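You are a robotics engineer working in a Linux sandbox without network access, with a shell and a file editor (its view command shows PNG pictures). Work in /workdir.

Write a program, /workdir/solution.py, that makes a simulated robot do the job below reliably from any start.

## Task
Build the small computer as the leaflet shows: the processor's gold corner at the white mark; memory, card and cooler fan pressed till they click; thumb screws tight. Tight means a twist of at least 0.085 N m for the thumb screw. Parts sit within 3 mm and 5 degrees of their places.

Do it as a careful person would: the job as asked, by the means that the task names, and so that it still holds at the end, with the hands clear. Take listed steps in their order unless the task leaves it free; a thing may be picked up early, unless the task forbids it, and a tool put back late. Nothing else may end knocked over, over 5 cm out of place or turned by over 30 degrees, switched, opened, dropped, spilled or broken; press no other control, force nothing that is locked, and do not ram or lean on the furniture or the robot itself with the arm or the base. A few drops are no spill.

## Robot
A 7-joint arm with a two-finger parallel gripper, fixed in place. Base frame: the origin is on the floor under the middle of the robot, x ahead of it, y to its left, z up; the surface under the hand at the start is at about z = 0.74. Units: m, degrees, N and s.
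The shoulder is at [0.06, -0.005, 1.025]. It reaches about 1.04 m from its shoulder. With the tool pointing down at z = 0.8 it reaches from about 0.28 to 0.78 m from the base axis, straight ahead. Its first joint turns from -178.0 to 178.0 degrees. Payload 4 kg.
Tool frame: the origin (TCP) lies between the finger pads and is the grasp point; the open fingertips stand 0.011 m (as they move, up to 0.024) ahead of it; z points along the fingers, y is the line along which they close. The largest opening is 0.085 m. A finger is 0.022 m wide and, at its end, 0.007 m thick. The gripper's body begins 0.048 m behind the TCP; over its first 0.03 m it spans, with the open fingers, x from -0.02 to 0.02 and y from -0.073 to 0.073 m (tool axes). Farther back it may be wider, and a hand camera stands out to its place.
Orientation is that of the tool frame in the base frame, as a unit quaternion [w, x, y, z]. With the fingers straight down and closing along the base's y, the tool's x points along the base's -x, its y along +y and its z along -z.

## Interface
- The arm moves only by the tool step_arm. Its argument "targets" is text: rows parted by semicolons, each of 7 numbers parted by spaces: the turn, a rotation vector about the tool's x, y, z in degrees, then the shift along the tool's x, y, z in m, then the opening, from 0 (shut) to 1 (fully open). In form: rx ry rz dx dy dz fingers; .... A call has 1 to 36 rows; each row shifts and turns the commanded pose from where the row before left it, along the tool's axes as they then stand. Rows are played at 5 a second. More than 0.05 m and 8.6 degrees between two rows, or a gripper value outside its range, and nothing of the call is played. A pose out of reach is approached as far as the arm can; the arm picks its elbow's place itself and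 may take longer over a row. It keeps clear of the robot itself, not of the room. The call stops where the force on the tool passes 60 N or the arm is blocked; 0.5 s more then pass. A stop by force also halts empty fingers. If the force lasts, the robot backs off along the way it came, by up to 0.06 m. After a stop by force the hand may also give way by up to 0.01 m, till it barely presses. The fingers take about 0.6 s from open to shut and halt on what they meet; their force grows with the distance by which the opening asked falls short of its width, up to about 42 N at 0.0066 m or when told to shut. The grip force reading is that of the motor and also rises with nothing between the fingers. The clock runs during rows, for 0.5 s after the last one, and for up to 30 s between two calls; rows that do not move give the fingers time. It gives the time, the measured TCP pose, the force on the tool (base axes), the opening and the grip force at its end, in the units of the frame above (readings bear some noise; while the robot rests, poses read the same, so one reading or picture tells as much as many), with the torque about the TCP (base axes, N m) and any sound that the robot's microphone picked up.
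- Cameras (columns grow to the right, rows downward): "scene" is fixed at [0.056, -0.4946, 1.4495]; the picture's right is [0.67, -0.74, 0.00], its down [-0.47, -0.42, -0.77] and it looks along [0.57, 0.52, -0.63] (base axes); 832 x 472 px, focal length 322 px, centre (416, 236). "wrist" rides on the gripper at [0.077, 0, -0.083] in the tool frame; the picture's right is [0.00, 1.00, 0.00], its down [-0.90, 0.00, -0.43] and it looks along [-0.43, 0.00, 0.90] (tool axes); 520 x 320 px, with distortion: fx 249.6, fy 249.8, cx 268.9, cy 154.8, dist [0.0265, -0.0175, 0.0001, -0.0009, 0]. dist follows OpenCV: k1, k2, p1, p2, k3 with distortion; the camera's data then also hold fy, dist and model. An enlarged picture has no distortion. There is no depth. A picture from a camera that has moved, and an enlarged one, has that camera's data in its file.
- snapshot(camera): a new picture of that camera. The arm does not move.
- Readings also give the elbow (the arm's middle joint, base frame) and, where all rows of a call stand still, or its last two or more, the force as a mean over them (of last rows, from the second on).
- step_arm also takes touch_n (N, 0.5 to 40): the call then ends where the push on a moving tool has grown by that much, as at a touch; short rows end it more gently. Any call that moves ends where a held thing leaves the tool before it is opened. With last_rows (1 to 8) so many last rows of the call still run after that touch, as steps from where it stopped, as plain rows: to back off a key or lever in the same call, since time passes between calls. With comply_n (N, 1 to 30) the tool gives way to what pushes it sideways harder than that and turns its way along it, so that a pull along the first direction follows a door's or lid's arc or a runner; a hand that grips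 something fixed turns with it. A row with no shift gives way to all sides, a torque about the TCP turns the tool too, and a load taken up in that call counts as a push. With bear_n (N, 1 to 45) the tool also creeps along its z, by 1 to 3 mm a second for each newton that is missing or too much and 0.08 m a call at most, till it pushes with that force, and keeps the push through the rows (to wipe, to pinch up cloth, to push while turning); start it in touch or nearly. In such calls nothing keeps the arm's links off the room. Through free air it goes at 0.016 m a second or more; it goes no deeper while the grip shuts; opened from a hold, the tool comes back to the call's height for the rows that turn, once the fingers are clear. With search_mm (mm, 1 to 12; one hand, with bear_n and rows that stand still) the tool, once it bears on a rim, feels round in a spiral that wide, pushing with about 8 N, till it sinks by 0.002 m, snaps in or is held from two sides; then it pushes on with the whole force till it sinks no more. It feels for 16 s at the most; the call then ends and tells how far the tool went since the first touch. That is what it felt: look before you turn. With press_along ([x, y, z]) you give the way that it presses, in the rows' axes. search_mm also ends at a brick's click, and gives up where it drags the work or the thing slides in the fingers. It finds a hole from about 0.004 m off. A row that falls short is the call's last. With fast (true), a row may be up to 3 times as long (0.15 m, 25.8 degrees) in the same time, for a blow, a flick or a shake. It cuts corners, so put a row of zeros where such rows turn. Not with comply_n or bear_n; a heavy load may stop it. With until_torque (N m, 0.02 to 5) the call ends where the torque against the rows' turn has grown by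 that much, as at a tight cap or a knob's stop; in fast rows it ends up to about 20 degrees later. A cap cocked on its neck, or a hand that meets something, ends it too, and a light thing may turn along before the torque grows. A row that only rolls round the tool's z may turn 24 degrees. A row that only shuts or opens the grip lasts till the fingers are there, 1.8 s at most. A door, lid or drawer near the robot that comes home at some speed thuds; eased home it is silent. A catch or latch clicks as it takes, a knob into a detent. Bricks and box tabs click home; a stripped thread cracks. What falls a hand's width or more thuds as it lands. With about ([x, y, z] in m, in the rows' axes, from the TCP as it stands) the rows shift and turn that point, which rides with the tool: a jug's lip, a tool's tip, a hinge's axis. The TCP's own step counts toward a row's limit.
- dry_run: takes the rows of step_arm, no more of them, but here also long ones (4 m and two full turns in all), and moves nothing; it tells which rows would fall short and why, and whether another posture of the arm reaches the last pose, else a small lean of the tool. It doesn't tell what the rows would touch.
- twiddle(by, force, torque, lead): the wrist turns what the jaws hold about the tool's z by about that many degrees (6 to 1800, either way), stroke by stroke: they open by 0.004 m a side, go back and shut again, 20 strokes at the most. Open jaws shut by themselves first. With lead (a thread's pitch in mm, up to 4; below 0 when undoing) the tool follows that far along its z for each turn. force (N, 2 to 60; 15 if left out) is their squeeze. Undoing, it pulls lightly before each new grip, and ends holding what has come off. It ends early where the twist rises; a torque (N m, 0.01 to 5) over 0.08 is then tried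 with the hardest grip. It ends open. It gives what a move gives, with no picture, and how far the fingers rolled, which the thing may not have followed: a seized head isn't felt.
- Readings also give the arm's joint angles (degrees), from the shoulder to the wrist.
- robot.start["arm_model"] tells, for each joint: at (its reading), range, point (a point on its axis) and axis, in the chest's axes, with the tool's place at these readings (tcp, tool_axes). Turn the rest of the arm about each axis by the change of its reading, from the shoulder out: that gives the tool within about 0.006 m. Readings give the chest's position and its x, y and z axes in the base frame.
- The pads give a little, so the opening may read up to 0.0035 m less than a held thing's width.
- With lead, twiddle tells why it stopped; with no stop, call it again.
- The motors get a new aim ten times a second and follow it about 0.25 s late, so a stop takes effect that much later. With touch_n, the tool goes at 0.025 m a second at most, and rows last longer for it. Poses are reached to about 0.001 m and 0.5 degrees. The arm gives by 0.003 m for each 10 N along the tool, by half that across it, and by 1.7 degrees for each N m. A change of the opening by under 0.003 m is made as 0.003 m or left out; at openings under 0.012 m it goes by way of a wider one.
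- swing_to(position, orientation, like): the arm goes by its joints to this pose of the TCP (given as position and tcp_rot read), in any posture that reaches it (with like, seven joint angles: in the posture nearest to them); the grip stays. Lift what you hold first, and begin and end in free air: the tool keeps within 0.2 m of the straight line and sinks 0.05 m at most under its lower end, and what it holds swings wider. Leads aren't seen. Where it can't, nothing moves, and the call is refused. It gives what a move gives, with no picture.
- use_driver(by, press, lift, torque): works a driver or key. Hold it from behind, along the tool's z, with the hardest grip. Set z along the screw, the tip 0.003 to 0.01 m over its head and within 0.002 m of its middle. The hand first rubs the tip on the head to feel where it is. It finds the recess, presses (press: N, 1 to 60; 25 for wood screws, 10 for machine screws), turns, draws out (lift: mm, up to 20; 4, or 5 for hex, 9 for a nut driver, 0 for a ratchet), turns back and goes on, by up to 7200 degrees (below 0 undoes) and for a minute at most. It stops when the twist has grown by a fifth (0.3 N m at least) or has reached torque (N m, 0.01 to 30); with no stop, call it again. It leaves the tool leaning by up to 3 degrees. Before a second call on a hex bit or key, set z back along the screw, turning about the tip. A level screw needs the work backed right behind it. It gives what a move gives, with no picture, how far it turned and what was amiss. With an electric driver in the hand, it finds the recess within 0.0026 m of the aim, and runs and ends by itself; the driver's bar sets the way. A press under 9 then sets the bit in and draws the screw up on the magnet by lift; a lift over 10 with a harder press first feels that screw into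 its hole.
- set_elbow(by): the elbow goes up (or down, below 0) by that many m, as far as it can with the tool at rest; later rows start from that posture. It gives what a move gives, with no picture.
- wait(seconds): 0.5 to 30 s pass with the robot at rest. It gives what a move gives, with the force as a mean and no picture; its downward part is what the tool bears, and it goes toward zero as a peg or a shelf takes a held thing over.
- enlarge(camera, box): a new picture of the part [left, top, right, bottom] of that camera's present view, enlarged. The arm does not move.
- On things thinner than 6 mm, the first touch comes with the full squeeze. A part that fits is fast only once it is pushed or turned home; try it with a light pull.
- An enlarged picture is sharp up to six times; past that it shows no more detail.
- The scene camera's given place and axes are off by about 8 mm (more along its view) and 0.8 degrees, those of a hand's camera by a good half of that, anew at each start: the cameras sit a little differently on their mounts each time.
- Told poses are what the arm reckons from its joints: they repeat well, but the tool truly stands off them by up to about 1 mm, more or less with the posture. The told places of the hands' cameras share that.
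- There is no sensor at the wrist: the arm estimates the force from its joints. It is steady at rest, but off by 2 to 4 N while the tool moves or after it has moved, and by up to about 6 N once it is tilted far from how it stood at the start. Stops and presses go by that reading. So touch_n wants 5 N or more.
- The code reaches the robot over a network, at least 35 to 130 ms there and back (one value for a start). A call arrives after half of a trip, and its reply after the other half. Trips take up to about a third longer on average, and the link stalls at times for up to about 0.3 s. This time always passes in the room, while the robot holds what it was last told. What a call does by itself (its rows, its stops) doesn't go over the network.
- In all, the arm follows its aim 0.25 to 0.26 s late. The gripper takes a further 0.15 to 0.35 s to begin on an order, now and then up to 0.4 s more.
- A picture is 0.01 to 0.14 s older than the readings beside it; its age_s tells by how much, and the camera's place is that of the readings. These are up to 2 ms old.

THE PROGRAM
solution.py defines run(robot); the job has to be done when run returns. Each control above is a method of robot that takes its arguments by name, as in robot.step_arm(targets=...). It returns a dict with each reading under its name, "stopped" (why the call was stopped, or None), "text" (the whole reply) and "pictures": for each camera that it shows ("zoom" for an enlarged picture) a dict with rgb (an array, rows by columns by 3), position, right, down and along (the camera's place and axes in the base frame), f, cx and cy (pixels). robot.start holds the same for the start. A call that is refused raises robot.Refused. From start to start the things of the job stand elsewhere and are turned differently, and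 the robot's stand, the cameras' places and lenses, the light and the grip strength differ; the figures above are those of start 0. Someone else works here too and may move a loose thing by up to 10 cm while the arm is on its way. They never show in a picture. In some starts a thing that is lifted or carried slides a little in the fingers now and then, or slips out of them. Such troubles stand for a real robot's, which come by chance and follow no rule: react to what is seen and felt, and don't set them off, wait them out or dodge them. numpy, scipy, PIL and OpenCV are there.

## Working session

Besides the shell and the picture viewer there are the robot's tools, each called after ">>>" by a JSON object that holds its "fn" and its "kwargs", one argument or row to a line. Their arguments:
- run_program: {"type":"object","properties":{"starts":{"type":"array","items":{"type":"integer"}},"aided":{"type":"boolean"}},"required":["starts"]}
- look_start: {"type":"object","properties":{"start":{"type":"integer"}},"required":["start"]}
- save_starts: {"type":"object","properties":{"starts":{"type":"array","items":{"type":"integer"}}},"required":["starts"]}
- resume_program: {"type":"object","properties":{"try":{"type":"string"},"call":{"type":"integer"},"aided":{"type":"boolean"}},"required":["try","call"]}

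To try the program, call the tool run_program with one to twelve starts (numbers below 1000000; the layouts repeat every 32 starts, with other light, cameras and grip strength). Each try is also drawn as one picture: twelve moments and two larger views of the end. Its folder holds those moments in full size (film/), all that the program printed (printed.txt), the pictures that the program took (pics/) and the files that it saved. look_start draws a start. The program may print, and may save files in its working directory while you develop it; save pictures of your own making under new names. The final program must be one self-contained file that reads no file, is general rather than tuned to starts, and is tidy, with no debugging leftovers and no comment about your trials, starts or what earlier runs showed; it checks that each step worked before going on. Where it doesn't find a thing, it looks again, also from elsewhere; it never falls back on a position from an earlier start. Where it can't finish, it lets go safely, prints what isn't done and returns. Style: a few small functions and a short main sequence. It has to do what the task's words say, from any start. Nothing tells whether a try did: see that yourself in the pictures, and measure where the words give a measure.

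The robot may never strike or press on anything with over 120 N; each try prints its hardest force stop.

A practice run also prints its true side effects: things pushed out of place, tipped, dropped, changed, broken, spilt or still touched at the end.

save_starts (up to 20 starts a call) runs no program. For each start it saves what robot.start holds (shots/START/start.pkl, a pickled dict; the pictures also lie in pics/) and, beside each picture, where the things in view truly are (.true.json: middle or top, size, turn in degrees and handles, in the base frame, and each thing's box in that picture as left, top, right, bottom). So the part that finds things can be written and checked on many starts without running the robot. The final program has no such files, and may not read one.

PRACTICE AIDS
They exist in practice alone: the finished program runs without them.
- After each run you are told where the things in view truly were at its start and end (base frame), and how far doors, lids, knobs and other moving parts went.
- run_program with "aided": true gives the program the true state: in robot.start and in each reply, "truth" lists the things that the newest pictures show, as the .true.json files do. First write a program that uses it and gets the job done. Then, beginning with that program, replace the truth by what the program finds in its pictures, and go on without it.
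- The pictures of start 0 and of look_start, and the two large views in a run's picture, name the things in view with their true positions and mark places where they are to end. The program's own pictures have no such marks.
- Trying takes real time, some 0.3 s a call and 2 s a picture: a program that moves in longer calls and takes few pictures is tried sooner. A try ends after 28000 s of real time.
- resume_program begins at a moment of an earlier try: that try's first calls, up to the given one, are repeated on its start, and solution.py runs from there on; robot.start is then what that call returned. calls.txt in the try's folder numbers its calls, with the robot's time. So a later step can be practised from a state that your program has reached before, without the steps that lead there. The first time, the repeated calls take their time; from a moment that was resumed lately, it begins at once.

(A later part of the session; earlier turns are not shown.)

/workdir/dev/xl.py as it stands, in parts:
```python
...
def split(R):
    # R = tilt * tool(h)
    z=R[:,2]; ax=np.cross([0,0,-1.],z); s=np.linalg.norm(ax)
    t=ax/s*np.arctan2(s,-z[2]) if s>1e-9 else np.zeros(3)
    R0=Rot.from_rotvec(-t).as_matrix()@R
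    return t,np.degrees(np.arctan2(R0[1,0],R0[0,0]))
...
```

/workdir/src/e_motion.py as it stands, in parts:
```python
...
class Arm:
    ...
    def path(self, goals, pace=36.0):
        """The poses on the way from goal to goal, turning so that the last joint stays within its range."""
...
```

>>> {"fn": "run_program", "kwargs": {
  "starts": [20,21,22,23,24,25,26,27,28,29,30,31]
}}

```text
start 20: the program ran to its end; ended at 1423 s after 511 calls; force stops 0; side effects: none; picture: runs/050_start20/film.png
truly, at the start (base frame, m): small mainboard middle [0.322, 0.624, 0.768], turned -64.0 degrees; new processor middle [0.295, 0.351, 0.756], turned -62.0 degrees; small heatsink middle [0.215, 0.438, 0.757], turned -147.0 degrees; slim power unit middle [0.707, 0.259, 0.761], turned -44.0 degrees; twin drive cage middle [0.686, 0.122, 0.763], turned -38.0 degrees; small hard drive middle [0.867, 0.211, 0.78], turned -71.0 degrees; small hard drive middle [0.878, 0.179, 0.78], turned -71.0 degrees; white case fan middle [0.806, 0.035, 0.77], turned 122.0 degrees; thumb screw middle [0.311, 0.267, 0.763], turned -21.0 degrees; thumb screw middle [0.39, 0.237, 0.763], turned -21.0 degrees; cooler fan middle [0.082, 0.611, 0.747], turned -13.0 degrees; blue memory module middle [0.555, 0.044, 0.76], turned -59.0 degrees; blue memory module middle [0.582, 0.06, 0.76], turned -59.0 degrees; network card middle [0.476, 0.141, 0.769], turned -29.0 degrees; memory stand middle [0.568, 0.052, 0.746], turned -59.0 degrees; card stand middle [0.473, 0.15, 0.746], turned 61.0 degrees
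truly, at the end (base frame, m): small mainboard middle [0.462, 0.427, 0.77], turned -45.0 degrees; small heatsink middle [0.485, 0.43, 0.782], turned -45.0 degrees; slim power unit middle [0.605, 0.302, 0.769], turned -45.0 degrees; twin drive cage middle [0.556, 0.35, 0.779], turned -45.0 degrees; small hard drive middle [0.559, 0.372, 0.794], turned -45.0 degrees; small hard drive middle [0.576, 0.353, 0.794], turned -45.0 degrees; white case fan middle [0.485, 0.277, 0.778], turned -45.0 degrees; thumb screw middle [0.353, 0.427, 0.765], turned -35.0 degrees; thumb screw middle [0.548, 0.403, 0.765], turned -33.0 degrees; thumb screw middle [0.513, 0.306, 0.765], turned -32.0 degrees; cooler fan middle [0.485, 0.43, 0.801], turned -45.0 degrees; blue memory module middle [0.44, 0.396, 0.775], turned -45.0 degrees; blue memory module middle [0.423, 0.38, 0.775], turned -45.0 degrees; network card middle [0.446, 0.497, 0.784], turned -46.0 degrees; small computer case middle [0.504, 0.372, 0.775], turned -45.0 degrees; card stand middle [0.473, 0.149, 0.746], turned 61.0 degrees

start 21: the program ran to its end; ended at 1530 s after 582 calls; force stops 0; side effects: none; picture: runs/050_start21/film.png
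truly, at the start (base frame, m): small mainboard middle [0.191, 0.656, 0.768], turned -59.0 degrees; new processor middle [0.146, 0.45, 0.756], turned -45.0 degrees; small heatsink middle [0.036, 0.493, 0.757], turned -56.0 degrees; slim power unit middle [0.577, 0.257, 0.761], turned -45.0 degrees; twin drive cage middle [0.625, 0.21, 0.763], turned -43.0 degrees; small hard drive middle [0.757, 0.225, 0.78], turned -31.0 degrees; small hard drive middle [0.786, 0.208, 0.78], turned -31.0 degrees; white case fan middle [0.766, 0.05, 0.77], turned 89.0 degrees; thumb screw middle [0.322, 0.289, 0.763], turned -38.0 degrees; cooler fan middle [-0.004, 0.694, 0.747], turned 96.0 degrees; blue memory module middle [0.49, 0.133, 0.76], turned -67.0 degrees; blue memory module middle [0.52, 0.146, 0.76], turned -67.0 degrees; network card middle [0.334, 0.179, 0.769], turned -63.0 degrees; memory stand middle [0.505, 0.14, 0.746], turned -67.0 degrees; card stand middle [0.337, 0.188, 0.746], turned 27.0 degrees; screw stand middle [0.289, 0.315, 0.748], turned -38.0 degrees
truly, at the end (base frame, m): small mainboard middle [0.357, 0.462, 0.77], turned -45.0 degrees; small heatsink middle [0.379, 0.466, 0.782], turned -45.0 degrees; slim power unit middle [0.499, 0.337, 0.769], turned -45.0 degrees; twin drive cage middle [0.45, 0.386, 0.779], turned -45.0 degrees; small hard drive middle [0.454, 0.406, 0.794], turned -45.0 degrees; small hard drive middle [0.471, 0.389, 0.794], turned -45.0 degrees; white case fan middle [0.379, 0.314, 0.778], turned -45.0 degrees; thumb screw middle [0.407, 0.342, 0.765], turned -63.0 degrees; thumb screw middle [0.247, 0.462, 0.765], turned -33.0 degrees; thumb screw middle [0.442, 0.439, 0.765], turned -60.0 degrees; cooler fan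 middle [0.379, 0.466, 0.801], turned 45.0 degrees; blue memory module middle [0.334, 0.431, 0.775], turned -45.0 degrees; blue memory module middle [0.318, 0.415, 0.775], turned -45.0 degrees; network card middle [0.34, 0.533, 0.784], turned -44.0 degrees; small computer case middle [0.398, 0.407, 0.775], turned -45.0 degrees; screw stand middle [0.289, 0.315, 0.748], turned -38.0 degrees

start 22: the program ran to its end; ended at 1885 s after 712 calls; force stops 0; side effects: none; picture: runs/050_start22/film.png
truly, at the start (base frame, m): small mainboard middle [0.237, 0.643, 0.768], turned -17.0 degrees; new processor middle [0.201, 0.338, 0.756], turned -64.0 degrees; small heatsink middle [0.147, 0.463, 0.757], turned 71.0 degrees; slim power unit middle [0.615, 0.251, 0.761], turned -46.0 degrees; twin drive cage middle [0.697, 0.207, 0.763], turned -31.0 degrees; small hard drive middle [0.68, 0.07, 0.78], turned -60.0 degrees; small hard drive middle [0.697, 0.041, 0.78], turned -60.0 degrees; white case fan middle [0.868, 0.099, 0.77], turned 174.0 degrees; cooler fan middle [0.05, 0.577, 0.747], turned -89.0 degrees; blue memory module middle [0.513, 0.062, 0.76], turned -57.0 degrees; blue memory module middle [0.54, 0.08, 0.76], turned -57.0 degrees; network card middle [0.407, 0.12, 0.769], turned -37.0 degrees; memory stand middle [0.527, 0.071, 0.746], turned -57.0 degrees; card stand middle [0.405, 0.129, 0.746], turned 53.0 degrees; drive stand middle [0.688, 0.055, 0.751], turned 30.0 degrees
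truly, at the end (base frame, m): small mainboard middle [0.391, 0.427, 0.77], turned -45.0 degrees; small heatsink middle [0.413, 0.429, 0.782], turned 135.0 degrees; slim power unit middle [0.534, 0.303, 0.769], turned -45.0 degrees; twin drive cage middle [0.486, 0.35, 0.779], turned -45.0 degrees; small hard drive middle [0.489, 0.37, 0.794], turned -45.0 degrees; small hard drive middle [0.506, 0.353, 0.794], turned -45.0 degrees; white case fan middle [0.413, 0.278, 0.778], turned -45.0 degrees; thumb screw middle [0.442, 0.306, 0.765], turned -93.0 degrees; thumb screw middle [0.477, 0.403, 0.765], turned -85.0 degrees; thumb screw middle [0.282, 0.426, 0.765], turned -106.0 degrees; cooler fan middle [0.413, 0.429, 0.801], turned -135.0 degrees; blue memory module middle [0.369, 0.395, 0.775], turned -45.0 degrees; blue memory module middle [0.353, 0.379, 0.775], turned -45.0 degrees; network card middle [0.374, 0.497, 0.784], turned -45.0 degrees; small computer case middle [0.433, 0.372, 0.775], turned -45.0 degrees; screw stand middle [0.303, 0.245, 0.748], turned -67.0 degrees

start 23: the program ran to its end; ended at 1547 s after 546 calls; force stops 0; side effects: none; picture: runs/050_start23/film.png
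truly, at the start (base frame, m): small mainboard middle [0.335, 0.6, 0.768], turned -36.0 degrees; new processor middle [0.327, 0.325, 0.756], turned -43.0 degrees; small heatsink middle [0.203, 0.414, 0.757], turned 31.0 degrees; slim power unit middle [0.669, 0.175, 0.761], turned -43.0 degrees; twin drive cage middle [0.751, 0.102, 0.763], turned 113.0 degrees; small hard drive middle [0.888, 0.181, 0.78], turned -70.0 degrees; small hard drive middle [0.899, 0.149, 0.78], turned -70.0 degrees; white case fan middle [0.758, -0.054, 0.77], turned 131.0 degrees; thumb screw middle [0.386, 0.256, 0.763], turned -45.0 degrees; thumb screw middle [0.416, 0.227, 0.763], turned -45.0 degrees; thumb screw middle [0.445, 0.197, 0.763], turned -45.0 degrees; cooler fan middle [0.201, 0.678, 0.747], turned 54.0 degrees; blue memory module middle [0.604, 0.007, 0.76], turned -43.0 degrees; blue memory module middle [0.626, 0.03, 0.76], turned -43.0 degrees; network card middle [0.532, 0.111, 0.769], turned -61.0 degrees; card stand middle [0.534, 0.12, 0.746], turned 29.0 degrees
truly, at the end (base frame, m): small mainboard middle [0.497, 0.391, 0.77], turned -45.0 degrees; small heatsink middle [0.52, 0.394, 0.782], turned -46.0 degrees; slim power unit middle [0.638, 0.266, 0.769], turned -45.0 degrees; twin drive cage middle [0.591, 0.314, 0.779], turned -45.0 degrees; small hard drive middle [0.594, 0.334, 0.794], turned -45.0 degrees; small hard drive middle [0.611, 0.316, 0.794], turned -45.0 degrees; white case fan middle [0.518, 0.243, 0.778], turned -46.0 degrees; thumb screw middle [0.388, 0.392, 0.765], turned -64.0 degrees; thumb screw middle [0.583, 0.367, 0.765], turned -64.0 degrees; thumb screw middle [0.547, 0.27, 0.765], turned -34.0 degrees; cooler fan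 middle [0.52, 0.394, 0.801], turned 44.0 degrees; blue memory module middle [0.474, 0.36, 0.775], turned -46.0 degrees; blue memory module middle [0.459, 0.345, 0.775], turned -45.0 degrees; network card middle [0.481, 0.462, 0.784], turned -45.0 degrees; small computer case middle [0.538, 0.336, 0.775], turned -45.0 degrees; screw stand middle [0.416, 0.227, 0.748], turned -45.0 degrees

start 24: the program ran to its end; ended at 2309 s after 884 calls; force stops 0; side effects: none; picture: runs/050_start24/film.png
truly, at the start (base frame, m): small mainboard middle [0.665, 0.191, 0.768], turned -77.0 degrees; new processor middle [0.469, 0.065, 0.756], turned -62.0 degrees; small heatsink middle [0.485, 0.165, 0.757], turned -81.0 degrees; slim power unit middle [0.5, -0.522, 0.761], turned -56.0 degrees; twin drive cage middle [0.645, -0.369, 0.763], turned -100.0 degrees; small hard drive middle [0.798, -0.454, 0.78], turned -92.0 degrees; small hard drive middle [0.797, -0.488, 0.78], turned -92.0 degrees; white case fan middle [0.405, -0.288, 0.77], turned -74.0 degrees; thumb screw middle [0.404, -0.058, 0.763], turned -93.0 degrees; thumb screw middle [0.402, -0.1, 0.763], turned -93.0 degrees; thumb screw middle [0.4, -0.142, 0.763], turned -93.0 degrees; cooler fan middle [0.415, 0.305, 0.747], turned -81.0 degrees; blue memory module middle [0.472, -0.357, 0.76], turned -82.0 degrees; blue memory module middle [0.504, -0.353, 0.76], turned -82.0 degrees; network card middle [0.425, -0.223, 0.769], turned -88.0 degrees; processor rest middle [0.469, 0.065, 0.747], turned -62.0 degrees
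truly, at the end (base frame, m): small mainboard middle [0.629, -0.025, 0.77], turned -90.0 degrees; small heatsink middle [0.648, -0.038, 0.783], turned 90.0 degrees; slim power unit middle [0.5, -0.522, 0.761], turned -56.0 degrees; twin drive cage middle [0.645, -0.369, 0.763], turned -100.0 degrees; small hard drive middle [0.798, -0.454, 0.78], turned -92.0 degrees; small hard drive middle [0.797, -0.488, 0.78], turned -92.0 degrees; white case fan middle [0.403, -0.288, 0.77], turned -79.0 degrees; thumb screw middle [0.552, 0.052, 0.765], turned -115.0 degrees; thumb screw middle [0.673, -0.102, 0.765], turned -120.0 degrees; thumb screw middle [0.4, -0.142, 0.763], turned -93.0 degrees; cooler fan middle [0.648, -0.038, 0.801], turned -90.0 degrees; blue memory module middle [0.593, -0.028, 0.769], turned -62.0 degrees; blue memory module middle [0.476, 0.252, 0.742], turned -90.0 degrees; network card middle [0.667, 0.037, 0.784], turned -91.0 degrees; board rest middle [0.665, 0.19, 0.747], turned -77.0 degrees; memory stand middle [0.611, 0.1, 0.769], turned -89.0 degrees
Stopped at the memory: the arm did not get where it should.
Not done: memory, memory, power unit, cage, thumb screw, case fan, drive, drive

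start 25: the program ran to its end; ended at 1474 s after 533 calls; force stops 0; side effects: none; picture: runs/050_start25/film.png
truly, at the start (base frame, m): small mainboard middle [0.253, 0.678, 0.768], turned -64.0 degrees; new processor middle [0.197, 0.398, 0.756], turned -35.0 degrees; small heatsink middle [0.138, 0.479, 0.757], turned -104.0 degrees; slim power unit middle [0.617, 0.302, 0.761], turned -45.0 degrees; twin drive cage middle [0.821, 0.302, 0.763], turned 94.0 degrees; small hard drive middle [0.716, 0.207, 0.78], turned -48.0 degrees; small hard drive middle [0.739, 0.182, 0.78], turned -48.0 degrees; white case fan middle [0.463, 0.125, 0.77], turned -73.0 degrees; thumb screw middle [0.335, 0.343, 0.763], turned -77.0 degrees; thumb screw middle [0.344, 0.302, 0.763], turned -77.0 degrees; thumb screw middle [0.353, 0.261, 0.763], turned -77.0 degrees; cooler fan middle [0.051, 0.632, 0.747], turned -123.0 degrees; blue memory module middle [0.546, 0.155, 0.76], turned -67.0 degrees; blue memory module middle [0.575, 0.167, 0.76], turned -67.0 degrees; network card middle [0.43, 0.194, 0.769], turned -33.0 degrees; memory stand middle [0.56, 0.161, 0.746], turned -67.0 degrees
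truly, at the end (base frame, m): small mainboard middle [0.392, 0.498, 0.77], turned -45.0 degrees; small heatsink middle [0.415, 0.5, 0.782], turned -45.0 degrees; slim power unit middle [0.534, 0.372, 0.769], turned -45.0 degrees; twin drive cage middle [0.485, 0.421, 0.779], turned -45.0 degrees; small hard drive middle [0.489, 0.441, 0.794], turned -45.0 degrees; small hard drive middle [0.505, 0.424, 0.794], turned -45.0 degrees; white case fan middle [0.413, 0.349, 0.778], turned -45.0 degrees; thumb screw middle [0.442, 0.377, 0.765], turned -87.0 degrees; thumb screw middle [0.477, 0.474, 0.765], turned -94.0 degrees; thumb screw middle [0.283, 0.498, 0.765], turned -72.0 degrees; cooler fan middle [0.415, 0.5, 0.801], turned -135.0 degrees; blue memory module middle [0.369, 0.466, 0.775], turned -45.0 degrees; blue memory module middle [0.353, 0.451, 0.775], turned -45.0 degrees; network card middle [0.375, 0.568, 0.784], turned -45.0 degrees; small computer case middle [0.433, 0.443, 0.775], turned -45.0 degrees; leaflet middle [0.678, 0.587, 0.873], turned -34.0 degrees

start 26: the program ran to its end; ended at 1382 s after 501 calls; force stops 0; side effects: none; picture: runs/050_start26/film.png
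truly, at the start (base frame, m): small mainboard middle [0.281, 0.597, 0.768], turned -43.0 degrees; new processor middle [0.21, 0.461, 0.756], turned -45.0 degrees; small heatsink middle [0.093, 0.455, 0.757], turned -142.0 degrees; slim power unit middle [0.597, -0.002, 0.761], turned 133.0 degrees; twin drive cage middle [0.641, 0.193, 0.763], turned 165.0 degrees; small hard drive middle [0.76, 0.294, 0.78], turned -38.0 degrees; small hard drive middle [0.786, 0.273, 0.78], turned -38.0 degrees; white case fan middle [0.72, 0.114, 0.77], turned 86.0 degrees; thumb screw middle [0.254, 0.3, 0.763], turned -54.0 degrees; thumb screw middle [0.279, 0.266, 0.763], turned -54.0 degrees; thumb screw middle [0.304, 0.232, 0.763], turned -54.0 degrees; cooler fan middle [0.072, 0.585, 0.747], turned -8.0 degrees; blue memory module middle [0.502, 0.097, 0.76], turned -44.0 degrees; blue memory module middle [0.524, 0.12, 0.76], turned -44.0 degrees; network card middle [0.357, 0.17, 0.769], turned -70.0 degrees; screw stand middle [0.279, 0.266, 0.748], turned -54.0 degrees
truly, at the end (base frame, m): small mainboard middle [0.391, 0.427, 0.77], turned -45.0 degrees; small heatsink middle [0.413, 0.43, 0.782], turned -45.0 degrees; slim power unit middle [0.534, 0.303, 0.769], turned -45.0 degrees; twin drive cage middle [0.485, 0.351, 0.779], turned -45.0 degrees; small hard drive middle [0.488, 0.371, 0.794], turned -45.0 degrees; small hard drive middle [0.505, 0.353, 0.794], turned -45.0 degrees; white case fan middle [0.413, 0.278, 0.778], turned -45.0 degrees; thumb screw middle [0.442, 0.306, 0.765], turned -98.0 degrees; thumb screw middle [0.477, 0.404, 0.765], turned -49.0 degrees; thumb screw middle [0.282, 0.427, 0.765], turned -39.0 degrees; cooler fan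 middle [0.413, 0.43, 0.801], turned -44.0 degrees; blue memory module middle [0.369, 0.396, 0.775], turned -45.0 degrees; blue memory module middle [0.353, 0.38, 0.775], turned -45.0 degrees; network card middle [0.374, 0.497, 0.784], turned -45.0 degrees; small computer case middle [0.433, 0.372, 0.775], turned -45.0 degrees; card stand middle [0.361, 0.178, 0.746], turned 20.0 degrees

start 27: the program ran to its end; ended at 2069 s after 771 calls; force stops 0; side effects: none; picture: runs/050_start27/film.png
truly, at the start (base frame, m): small mainboard middle [0.564, 0.136, 0.768], turned -98.0 degrees; new processor middle [0.312, -0.045, 0.756], turned -81.0 degrees; small heatsink middle [0.366, 0.136, 0.757], turned -88.0 degrees; slim power unit middle [0.559, -0.368, 0.761], turned -81.0 degrees; twin drive cage middle [0.496, -0.489, 0.763], turned -91.0 degrees; small hard drive middle [0.656, -0.525, 0.78], turned -52.0 degrees; small hard drive middle [0.677, -0.552, 0.78], turned -52.0 degrees; white case fan middle [0.479, -0.603, 0.77], turned 72.0 degrees; thumb screw middle [0.318, -0.126, 0.763], turned -56.0 degrees; thumb screw middle [0.341, -0.161, 0.763], turned -56.0 degrees; thumb screw middle [0.365, -0.196, 0.763], turned -56.0 degrees; cooler fan middle [0.423, 0.331, 0.747], turned 134.0 degrees; blue memory module middle [0.319, -0.408, 0.76], turned -90.0 degrees; blue memory module middle [0.351, -0.408, 0.76], turned -90.0 degrees; network card middle [0.318, -0.277, 0.769], turned -92.0 degrees; processor rest middle [0.312, -0.045, 0.747], turned -81.0 degrees
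truly, at the end (base frame, m): small mainboard middle [0.529, -0.074, 0.77], turned -90.0 degrees; small heatsink middle [0.548, -0.088, 0.782], turned 90.0 degrees; slim power unit middle [0.542, -0.263, 0.769], turned -90.0 degrees; twin drive cage middle [0.542, -0.195, 0.779], turned -90.0 degrees; small hard drive middle [0.433, 0.304, 0.78], turned 31.0 degrees; small hard drive middle [0.463, 0.321, 0.78], turned 31.0 degrees; white case fan middle [0.44, -0.195, 0.778], turned -90.0 degrees; thumb screw middle [0.451, 0.002, 0.765], turned -48.0 degrees; thumb screw middle [0.48, -0.196, 0.765], turned -74.0 degrees; cooler fan middle [0.548, -0.088, 0.801], turned 90.0 degrees; blue memory module middle [0.491, -0.08, 0.775], turned -90.0 degrees; blue memory module middle [0.469, -0.08, 0.775], turned -90.0 degrees; network card middle [0.567, -0.012, 0.784], turned -90.0 degrees; drive stand middle [0.448, 0.312, 0.751], turned 120.0 degrees; board rest middle [0.564, 0.136, 0.747], turned -98.0 degrees; processor rest middle [0.313, -0.045, 0.747], turned -81.0 degrees
Stopped at the drive: the fingers met something.
Not done: drive, drive

start 28: the program ran to its end; ended at 1667 s after 614 calls; force stops 0; side effects: none; picture: runs/050_start28/film.png
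truly, at the start (base frame, m): small mainboard middle [0.575, 0.474, 0.768], turned -87.0 degrees; new processor middle [0.43, 0.412, 0.756], turned -90.0 degrees; small heatsink middle [0.414, 0.497, 0.757], turned -98.0 degrees; slim power unit middle [0.644, -0.055, 0.761], turned 50.0 degrees; twin drive cage middle [0.511, -0.276, 0.763], turned -103.0 degrees; small hard drive middle [0.67, -0.193, 0.78], turned -94.0 degrees; small hard drive middle [0.668, -0.226, 0.78], turned -94.0 degrees; white case fan middle [0.433, -0.159, 0.77], turned 143.0 degrees; cooler fan middle [0.602, 0.666, 0.747], turned 116.0 degrees; blue memory module middle [0.456, -0.048, 0.76], turned -95.0 degrees; blue memory module middle [0.488, -0.051, 0.76], turned -95.0 degrees; network card middle [0.369, 0.055, 0.769], turned -96.0 degrees; memory stand middle [0.472, -0.049, 0.746], turned -95.0 degrees; drive stand middle [0.669, -0.21, 0.751], turned -4.0 degrees; card stand middle [0.376, 0.061, 0.746], turned -6.0 degrees
truly, at the end (base frame, m): small mainboard middle [0.578, 0.275, 0.77], turned -90.0 degrees; small heatsink middle [0.595, 0.262, 0.782], turned -90.0 degrees; slim power unit middle [0.591, 0.087, 0.769], turned -90.0 degrees; twin drive cage middle [0.591, 0.155, 0.779], turned -90.0 degrees; small hard drive middle [0.607, 0.167, 0.794], turned -90.0 degrees; small hard drive middle [0.607, 0.143, 0.794], turned -90.0 degrees; white case fan middle [0.489, 0.155, 0.778], turned -90.0 degrees; thumb screw middle [0.529, 0.154, 0.765], turned 120.0 degrees; thumb screw middle [0.622, 0.198, 0.765], turned -130.0 degrees; thumb screw middle [0.501, 0.352, 0.765], turned -142.0 degrees; cooler fan middle [0.595, 0.262, 0.801], turned 90.0 degrees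; blue memory module middle [0.54, 0.269, 0.775], turned -90.0 degrees; blue memory module middle [0.518, 0.269, 0.775], turned -90.0 degrees; network card middle [0.616, 0.337, 0.784], turned -90.0 degrees; small computer case middle [0.569, 0.207, 0.775], turned -90.0 degrees; leaflet middle [0.832, 0.251, 0.873], turned -86.0 degrees

start 29: the program ran to its end; ended at 1653 s after 582 calls; force stops 0; side effects: none; picture: runs/050_start29/film.png
truly, at the start (base frame, m): small mainboard middle [0.262, 0.738, 0.768], turned -55.0 degrees; new processor middle [0.213, 0.41, 0.756], turned -35.0 degrees; small heatsink middle [0.109, 0.522, 0.757], turned 162.0 degrees; slim power unit middle [0.747, 0.027, 0.761], turned 86.0 degrees; twin drive cage middle [0.638, 0.435, 0.763], turned 44.0 degrees; small hard drive middle [0.636, 0.235, 0.78], turned -52.0 degrees; small hard drive middle [0.657, 0.208, 0.78], turned -52.0 degrees; white case fan middle [0.508, 0.091, 0.77], turned -79.0 degrees; thumb screw middle [0.29, 0.31, 0.763], turned -21.0 degrees; thumb screw middle [0.33, 0.295, 0.763], turned -21.0 degrees; thumb screw middle [0.369, 0.28, 0.763], turned -21.0 degrees; cooler fan middle [0.022, 0.608, 0.747], turned 174.0 degrees; blue memory module middle [0.517, 0.163, 0.76], turned -42.0 degrees; blue memory module middle [0.539, 0.187, 0.76], turned -42.0 degrees; network card middle [0.387, 0.2, 0.769], turned -39.0 degrees; card stand middle [0.385, 0.209, 0.746], turned 51.0 degrees
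truly, at the end (base frame, m): small mainboard middle [0.391, 0.498, 0.77], turned -45.0 degrees; small heatsink middle [0.414, 0.501, 0.782], turned 135.0 degrees; slim power unit middle [0.533, 0.372, 0.769], turned -45.0 degrees; twin drive cage middle [0.485, 0.421, 0.779], turned -45.0 degrees; small hard drive middle [0.488, 0.441, 0.794], turned -45.0 degrees; small hard drive middle [0.505, 0.423, 0.794], turned -45.0 degrees; white case fan middle [0.413, 0.349, 0.778], turned -45.0 degrees; thumb screw middle [0.282, 0.498, 0.765], turned -1.0 degrees; thumb screw middle [0.477, 0.474, 0.765], turned -27.0 degrees; thumb screw middle [0.441, 0.377, 0.765], turned -26.0 degrees; cooler fan middle [0.414, 0.501, 0.801], turned 135.0 degrees; blue memory module middle [0.368, 0.466, 0.775], turned -45.0 degrees; blue memory module middle [0.353, 0.451, 0.775], turned -45.0 degrees; network card middle [0.375, 0.568, 0.784], turned -45.0 degrees; small computer case middle [0.433, 0.442, 0.775], turned -45.0 degrees; leaflet middle [0.703, 0.617, 0.873], turned -43.0 degrees

start 30: the program ran to its end; ended at 1768 s after 660 calls; force stops 0; side effects: none; picture: runs/050_start30/film.png
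truly, at the start (base frame, m): small mainboard middle [0.29, 0.554, 0.768], turned -34.0 degrees; new processor middle [0.298, 0.28, 0.756], turned -15.0 degrees; small heatsink middle [0.125, 0.445, 0.757], turned 65.0 degrees; slim power unit middle [0.645, 0.14, 0.761], turned -55.0 degrees; twin drive cage middle [0.71, 0.051, 0.763], turned -61.0 degrees; small hard drive middle [0.86, 0.127, 0.78], turned -60.0 degrees; small hard drive middle [0.877, 0.098, 0.78], turned -60.0 degrees; white case fan middle [0.679, 0.298, 0.77], turned -43.0 degrees; thumb screw middle [0.377, 0.22, 0.763], turned -60.0 degrees; thumb screw middle [0.397, 0.183, 0.763], turned -60.0 degrees; thumb screw middle [0.418, 0.147, 0.763], turned -60.0 degrees; cooler fan middle [0.204, 0.397, 0.747], turned -43.0 degrees; blue memory module middle [0.581, -0.04, 0.76], turned -25.0 degrees; blue memory module middle [0.595, -0.011, 0.76], turned -25.0 degrees; network card middle [0.53, 0.056, 0.769], turned -51.0 degrees; processor rest middle [0.298, 0.28, 0.747], turned -15.0 degrees
truly, at the end (base frame, m): small mainboard middle [0.462, 0.356, 0.77], turned -45.0 degrees; small heatsink middle [0.485, 0.36, 0.782], turned -45.0 degrees; slim power unit middle [0.604, 0.231, 0.769], turned -45.0 degrees; twin drive cage middle [0.556, 0.28, 0.779], turned -45.0 degrees; small hard drive middle [0.558, 0.3, 0.794], turned -45.0 degrees; small hard drive middle [0.577, 0.283, 0.794], turned -45.0 degrees; white case fan middle [0.484, 0.208, 0.778], turned -45.0 degrees; thumb screw middle [0.547, 0.333, 0.765], turned -55.0 degrees; thumb screw middle [0.353, 0.356, 0.765], turned -55.0 degrees; thumb screw middle [0.513, 0.236, 0.765], turned -91.0 degrees; cooler fan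 middle [0.485, 0.36, 0.801], turned -45.0 degrees; blue memory module middle [0.44, 0.325, 0.775], turned -45.0 degrees; blue memory module middle [0.424, 0.309, 0.775], turned -45.0 degrees; network card middle [0.446, 0.427, 0.784], turned -45.0 degrees; small computer case middle [0.503, 0.301, 0.775], turned -45.0 degrees; screw stand middle [0.397, 0.183, 0.748], turned -60.0 degrees

start 31: the program ran to its end; ended at 1459 s after 543 calls; force stops 0; side effects: none; picture: runs/050_start31/film.png
truly, at the start (base frame, m): small mainboard middle [0.285, 0.661, 0.768], turned -40.0 degrees; new processor middle [0.22, 0.388, 0.756], turned -51.0 degrees; small heatsink middle [0.18, 0.492, 0.757], turned 148.0 degrees; slim power unit middle [0.619, 0.253, 0.761], turned -49.0 degrees; twin drive cage middle [0.712, 0.209, 0.763], turned -31.0 degrees; small hard drive middle [0.805, 0.195, 0.78], turned -59.0 degrees; small hard drive middle [0.823, 0.166, 0.78], turned -59.0 degrees; white case fan middle [0.702, 0.377, 0.77], turned 133.0 degrees; thumb screw middle [0.282, 0.322, 0.763], turned -38.0 degrees; thumb screw middle [0.315, 0.296, 0.763], turned -38.0 degrees; thumb screw middle [0.348, 0.269, 0.763], turned -38.0 degrees; cooler fan middle [0.057, 0.656, 0.747], turned -158.0 degrees; blue memory module middle [0.535, 0.114, 0.76], turned -66.0 degrees; blue memory module middle [0.565, 0.127, 0.76], turned -66.0 degrees; network card middle [0.426, 0.159, 0.769], turned -33.0 degrees; processor rest middle [0.22, 0.388, 0.747], turned -51.0 degrees
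truly, at the end (base frame, m): small mainboard middle [0.427, 0.462, 0.77], turned -45.0 degrees; small heatsink middle [0.451, 0.465, 0.782], turned 135.0 degrees; slim power unit middle [0.569, 0.338, 0.769], turned -45.0 degrees; twin drive cage middle [0.521, 0.386, 0.779], turned -45.0 degrees; small hard drive middle [0.524, 0.406, 0.794], turned -45.0 degrees; small hard drive middle [0.541, 0.39, 0.794], turned -45.0 degrees; white case fan middle [0.449, 0.313, 0.778], turned -45.0 degrees; thumb screw middle [0.512, 0.439, 0.765], turned -31.0 degrees; thumb screw middle [0.318, 0.462, 0.765], turned -40.0 degrees; thumb screw middle [0.477, 0.342, 0.765], turned -63.0 degrees; cooler fan middle [0.451, 0.465, 0.801], turned 135.0 degrees; blue memory module middle [0.405, 0.431, 0.775], turned -45.0 degrees; blue memory module middle [0.389, 0.415, 0.775], turned -45.0 degrees; network card middle [0.411, 0.533, 0.784], turned -45.0 degrees; small computer case middle [0.468, 0.407, 0.775], turned -45.0 degrees; screw stand middle [0.316, 0.295, 0.748], turned -38.0 degrees
```

```bash
cd /workdir; head -3 runs/050_start24/calls.txt; ls runs/050_start24/pics | wc -l; ls runs/050_start24/film; cat runs/050_start24/pics/$(ls runs/050_start24/pics | grep json | sed -n 60p) | cut -c1-600
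```

```text
1 1.3 s step_arm
2 8.5 s swing_to
3 9.7 s step_arm
566
00_0s.png
01_38s.png
02_88s.png
03_130s.png
04_343s.png
05_573s.png
06_784s.png
07_1075s.png
08_1469s.png
09_1724s.png
10_2013s.png
11_2309s.png
{"position": [0.5044, -0.0024, 0.9277], "right": [-0.8809, -0.4734, 0.0], "down": [-0.427, 0.7945, 0.4319], "along": [-0.2045, 0.3805, -0.9019], "f": 1120.5, "cx": 263.8, "cy": 206.5, "age_s": 0.056}
```

View /workdir/runs/050_start24/film.png

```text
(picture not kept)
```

```bash
cd /workdir && cat > dev/cs.py <<'E'
# cs.py RUNDIR from to [cols] : contact sheet of the program's pictures -> tmp/cs.jpg
import sys,glob,cv2,numpy as np,os
d=sys.argv[1]; lo,hi=int(sys.argv[2]),int(sys.argv[3]); cols=int(sys.argv[4]) if len(sys.argv)>4 else 5
F=[f for f in sorted(glob.glob(f'/workdir/runs/{d}/pics/*.png'),key=lambda f:int(os.path.basename(f).split('_')[0])) if lo<=int(os.path.basename(f).split('_')[0])<=hi]
w=1560//cols; h=w*320//520; I=[]
for f in F:
    im=cv2.resize(cv2.imread(f),(w,h),interpolation=cv2.INTER_AREA); cv2.putText(im,os.path.basename(f)[:-4],(3,14),0,0.5,(0,255,255),1,cv2.LINE_AA); I.append(im)
while len(I)%cols: I.append(np.zeros((h,w,3),np.uint8))
cv2.imwrite('/workdir/tmp/cs.jpg',np.vstack([np.hstack(I[i:i+cols]) for i in range(0,len(I),cols)])); print(len(F))
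E
awk '$2>850 && $2<1130' runs/050_start24/calls.txt | awk '{printf "%s:%d%s ",$1,$2,substr($4,1,2)}' | cut -c1-2500
```

```text
287:850st 288:852st 289:854st 290:856st 291:857st 292:859st 293:861st 294:863st 295:866st 296:867st 297:869st 298:871st 299:871en 300:872en 301:872en 302:872en 303:876st 304:876en 305:882st 306:882en 307:884st 308:886st 309:887st 310:889st 311:891st 312:893st 313:894st 314:896st 315:898st 316:904st 317:904en 318:905st 319:909st 320:909en 321:912st 322:912en 323:915st 324:915en 325:918st 326:918en 327:930st 328:933st 329:933en 330:936st 331:936en 332:939st 333:939en 334:941st 335:941en 336:965st 337:965en 338:966st 339:969st 340:970st 341:971st 342:974st 343:975st 344:977st 345:979st 346:980st 347:987st 348:987en 349:988st 350:992st 351:992en 352:995st 353:995en 354:998st 355:998en 356:1001st 357:1001en 358:1013st 359:1016st 360:1016en 361:1019st 362:1019en 363:1022st 364:1022en 365:1025st 366:1025en 367:1046st 368:1046en 369:1047st 370:1050st 371:1051st 372:1053st 373:1054st 374:1056st 375:1058st 376:1063st 377:1063en 378:1064st 379:1068st 380:1068en 381:1071st 382:1071en 383:1075st 384:1075en 385:1077st 386:1077en 387:1091st 388:1093st 389:1093en 390:1097st 391:1098st 392:1105sw 393:1108st 394:1108en 395:1111st 396:1111en 397:1114st 398:1114en 
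```

```bash
cd /workdir && python dev/cs.py 050_start24 304 368 5
```

```text
20
```

View /workdir/tmp/cs.jpg

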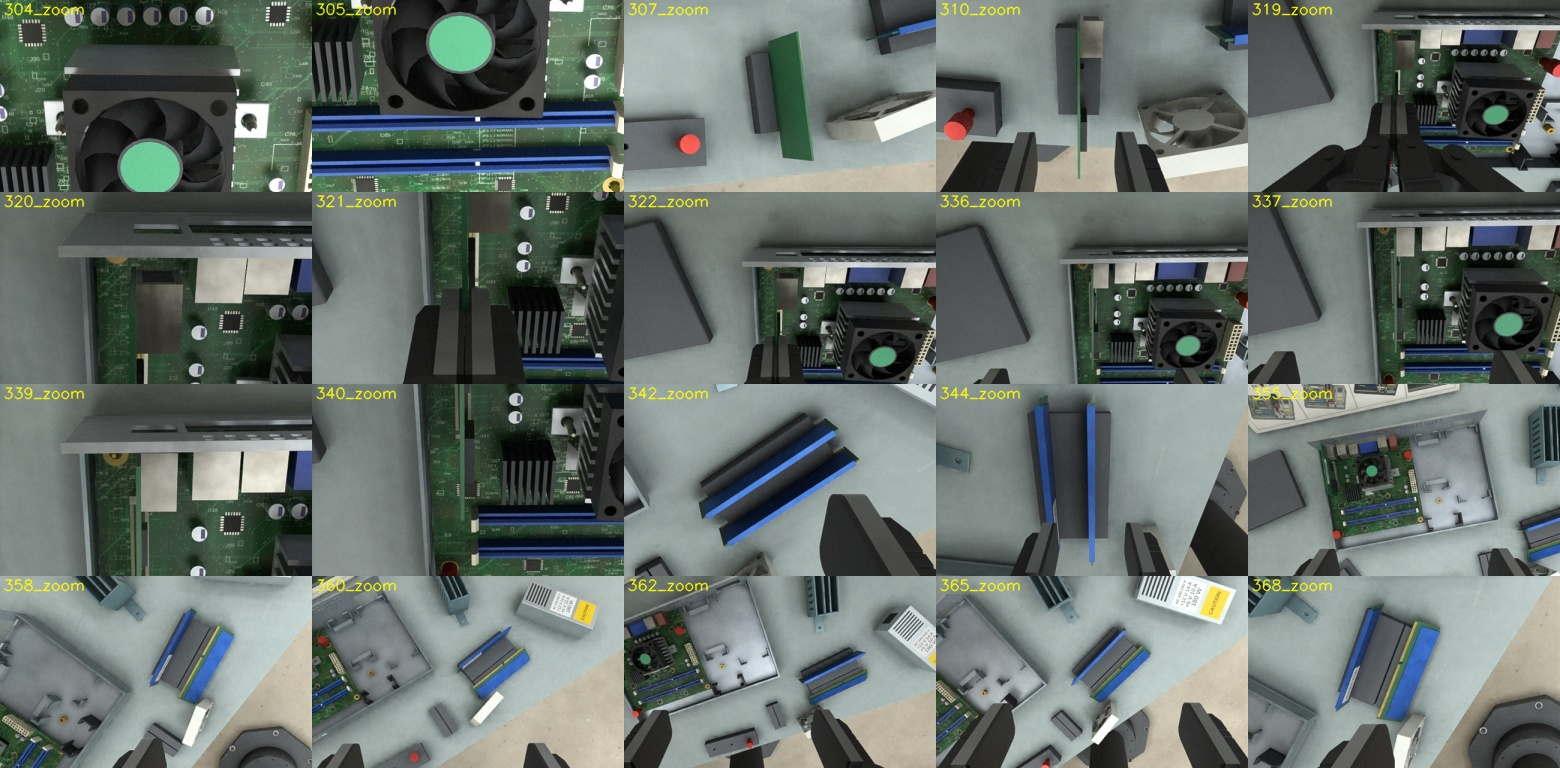

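```bash
cd /workdir && python dev/cs.py 050_start24 369 520 7; ls runs/050_start24/pics | grep png | sort -n | tail -1
```

```text
46
936_zoom.png
```

View /workdir/tmp/cs.jpg

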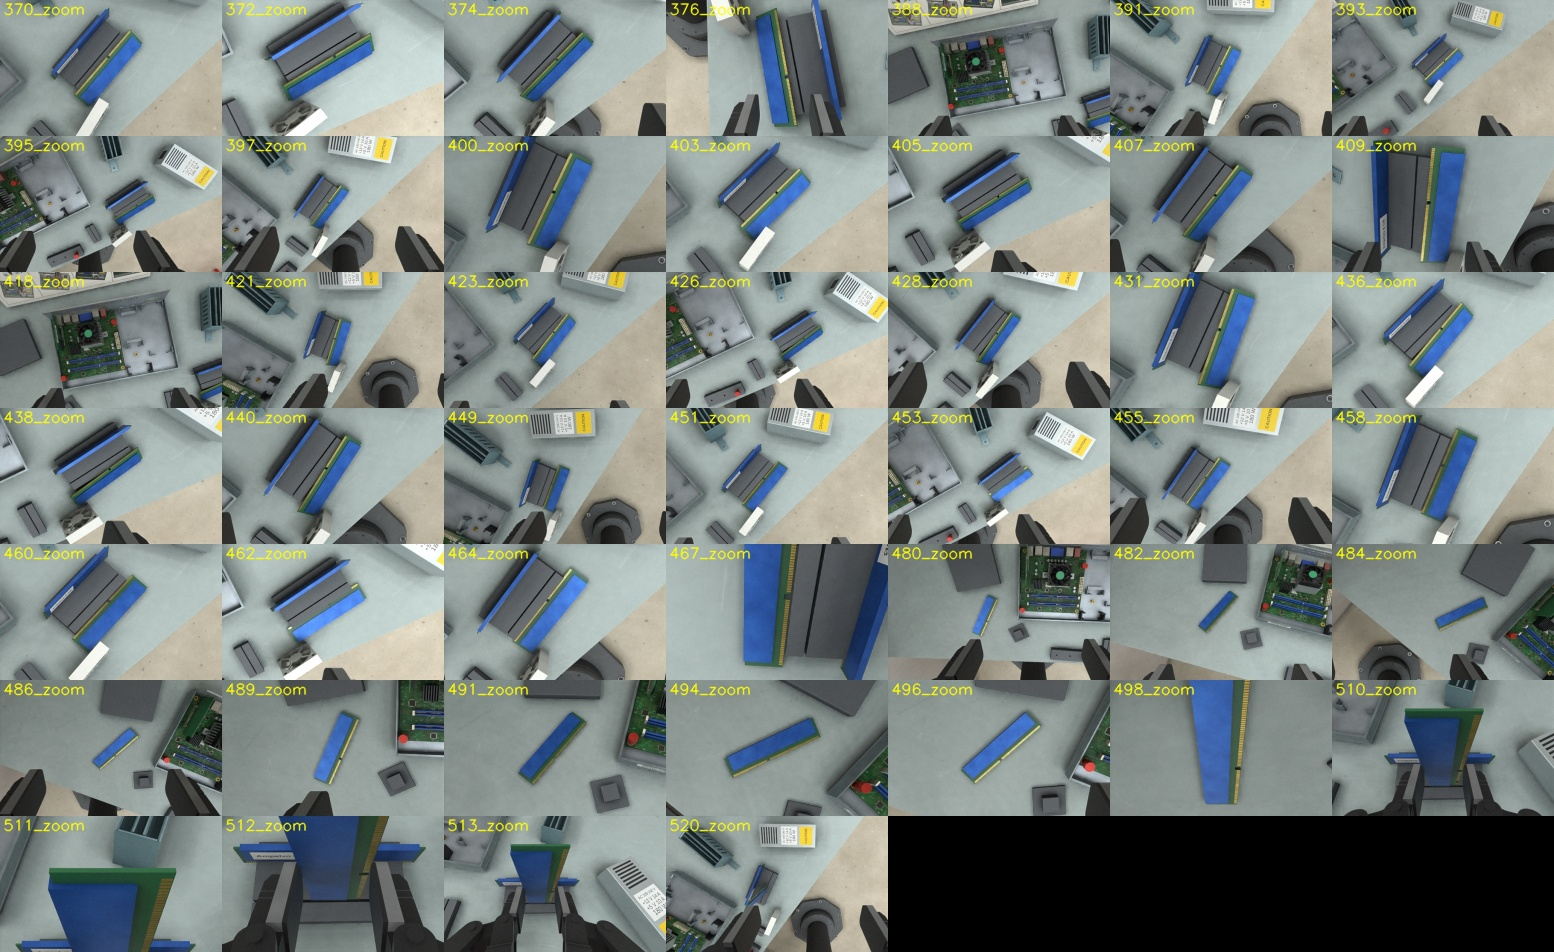

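```bash
cd /workdir && python dev/cs.py 050_start24 521 690 7
```

```text
49
```

View /workdir/tmp/cs.jpg

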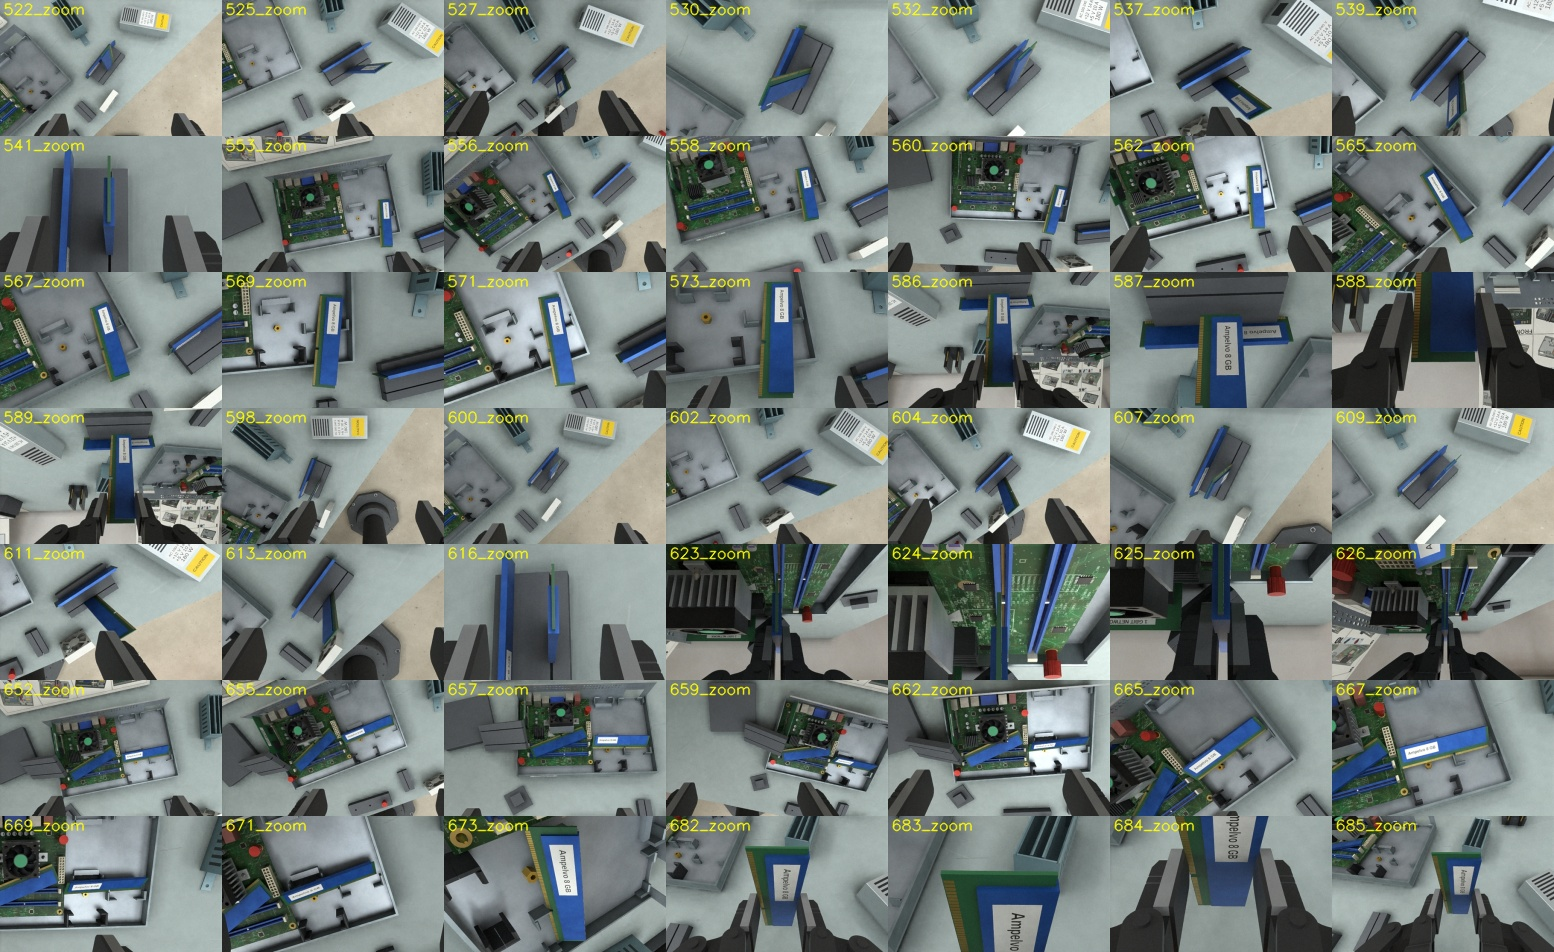

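```bash
cd /workdir; ls runs/050_start27/pics | grep png | sort -n | tail -1; python dev/cs.py 050_start27 510 640 7
```

```text
818_zoom.png
45
```

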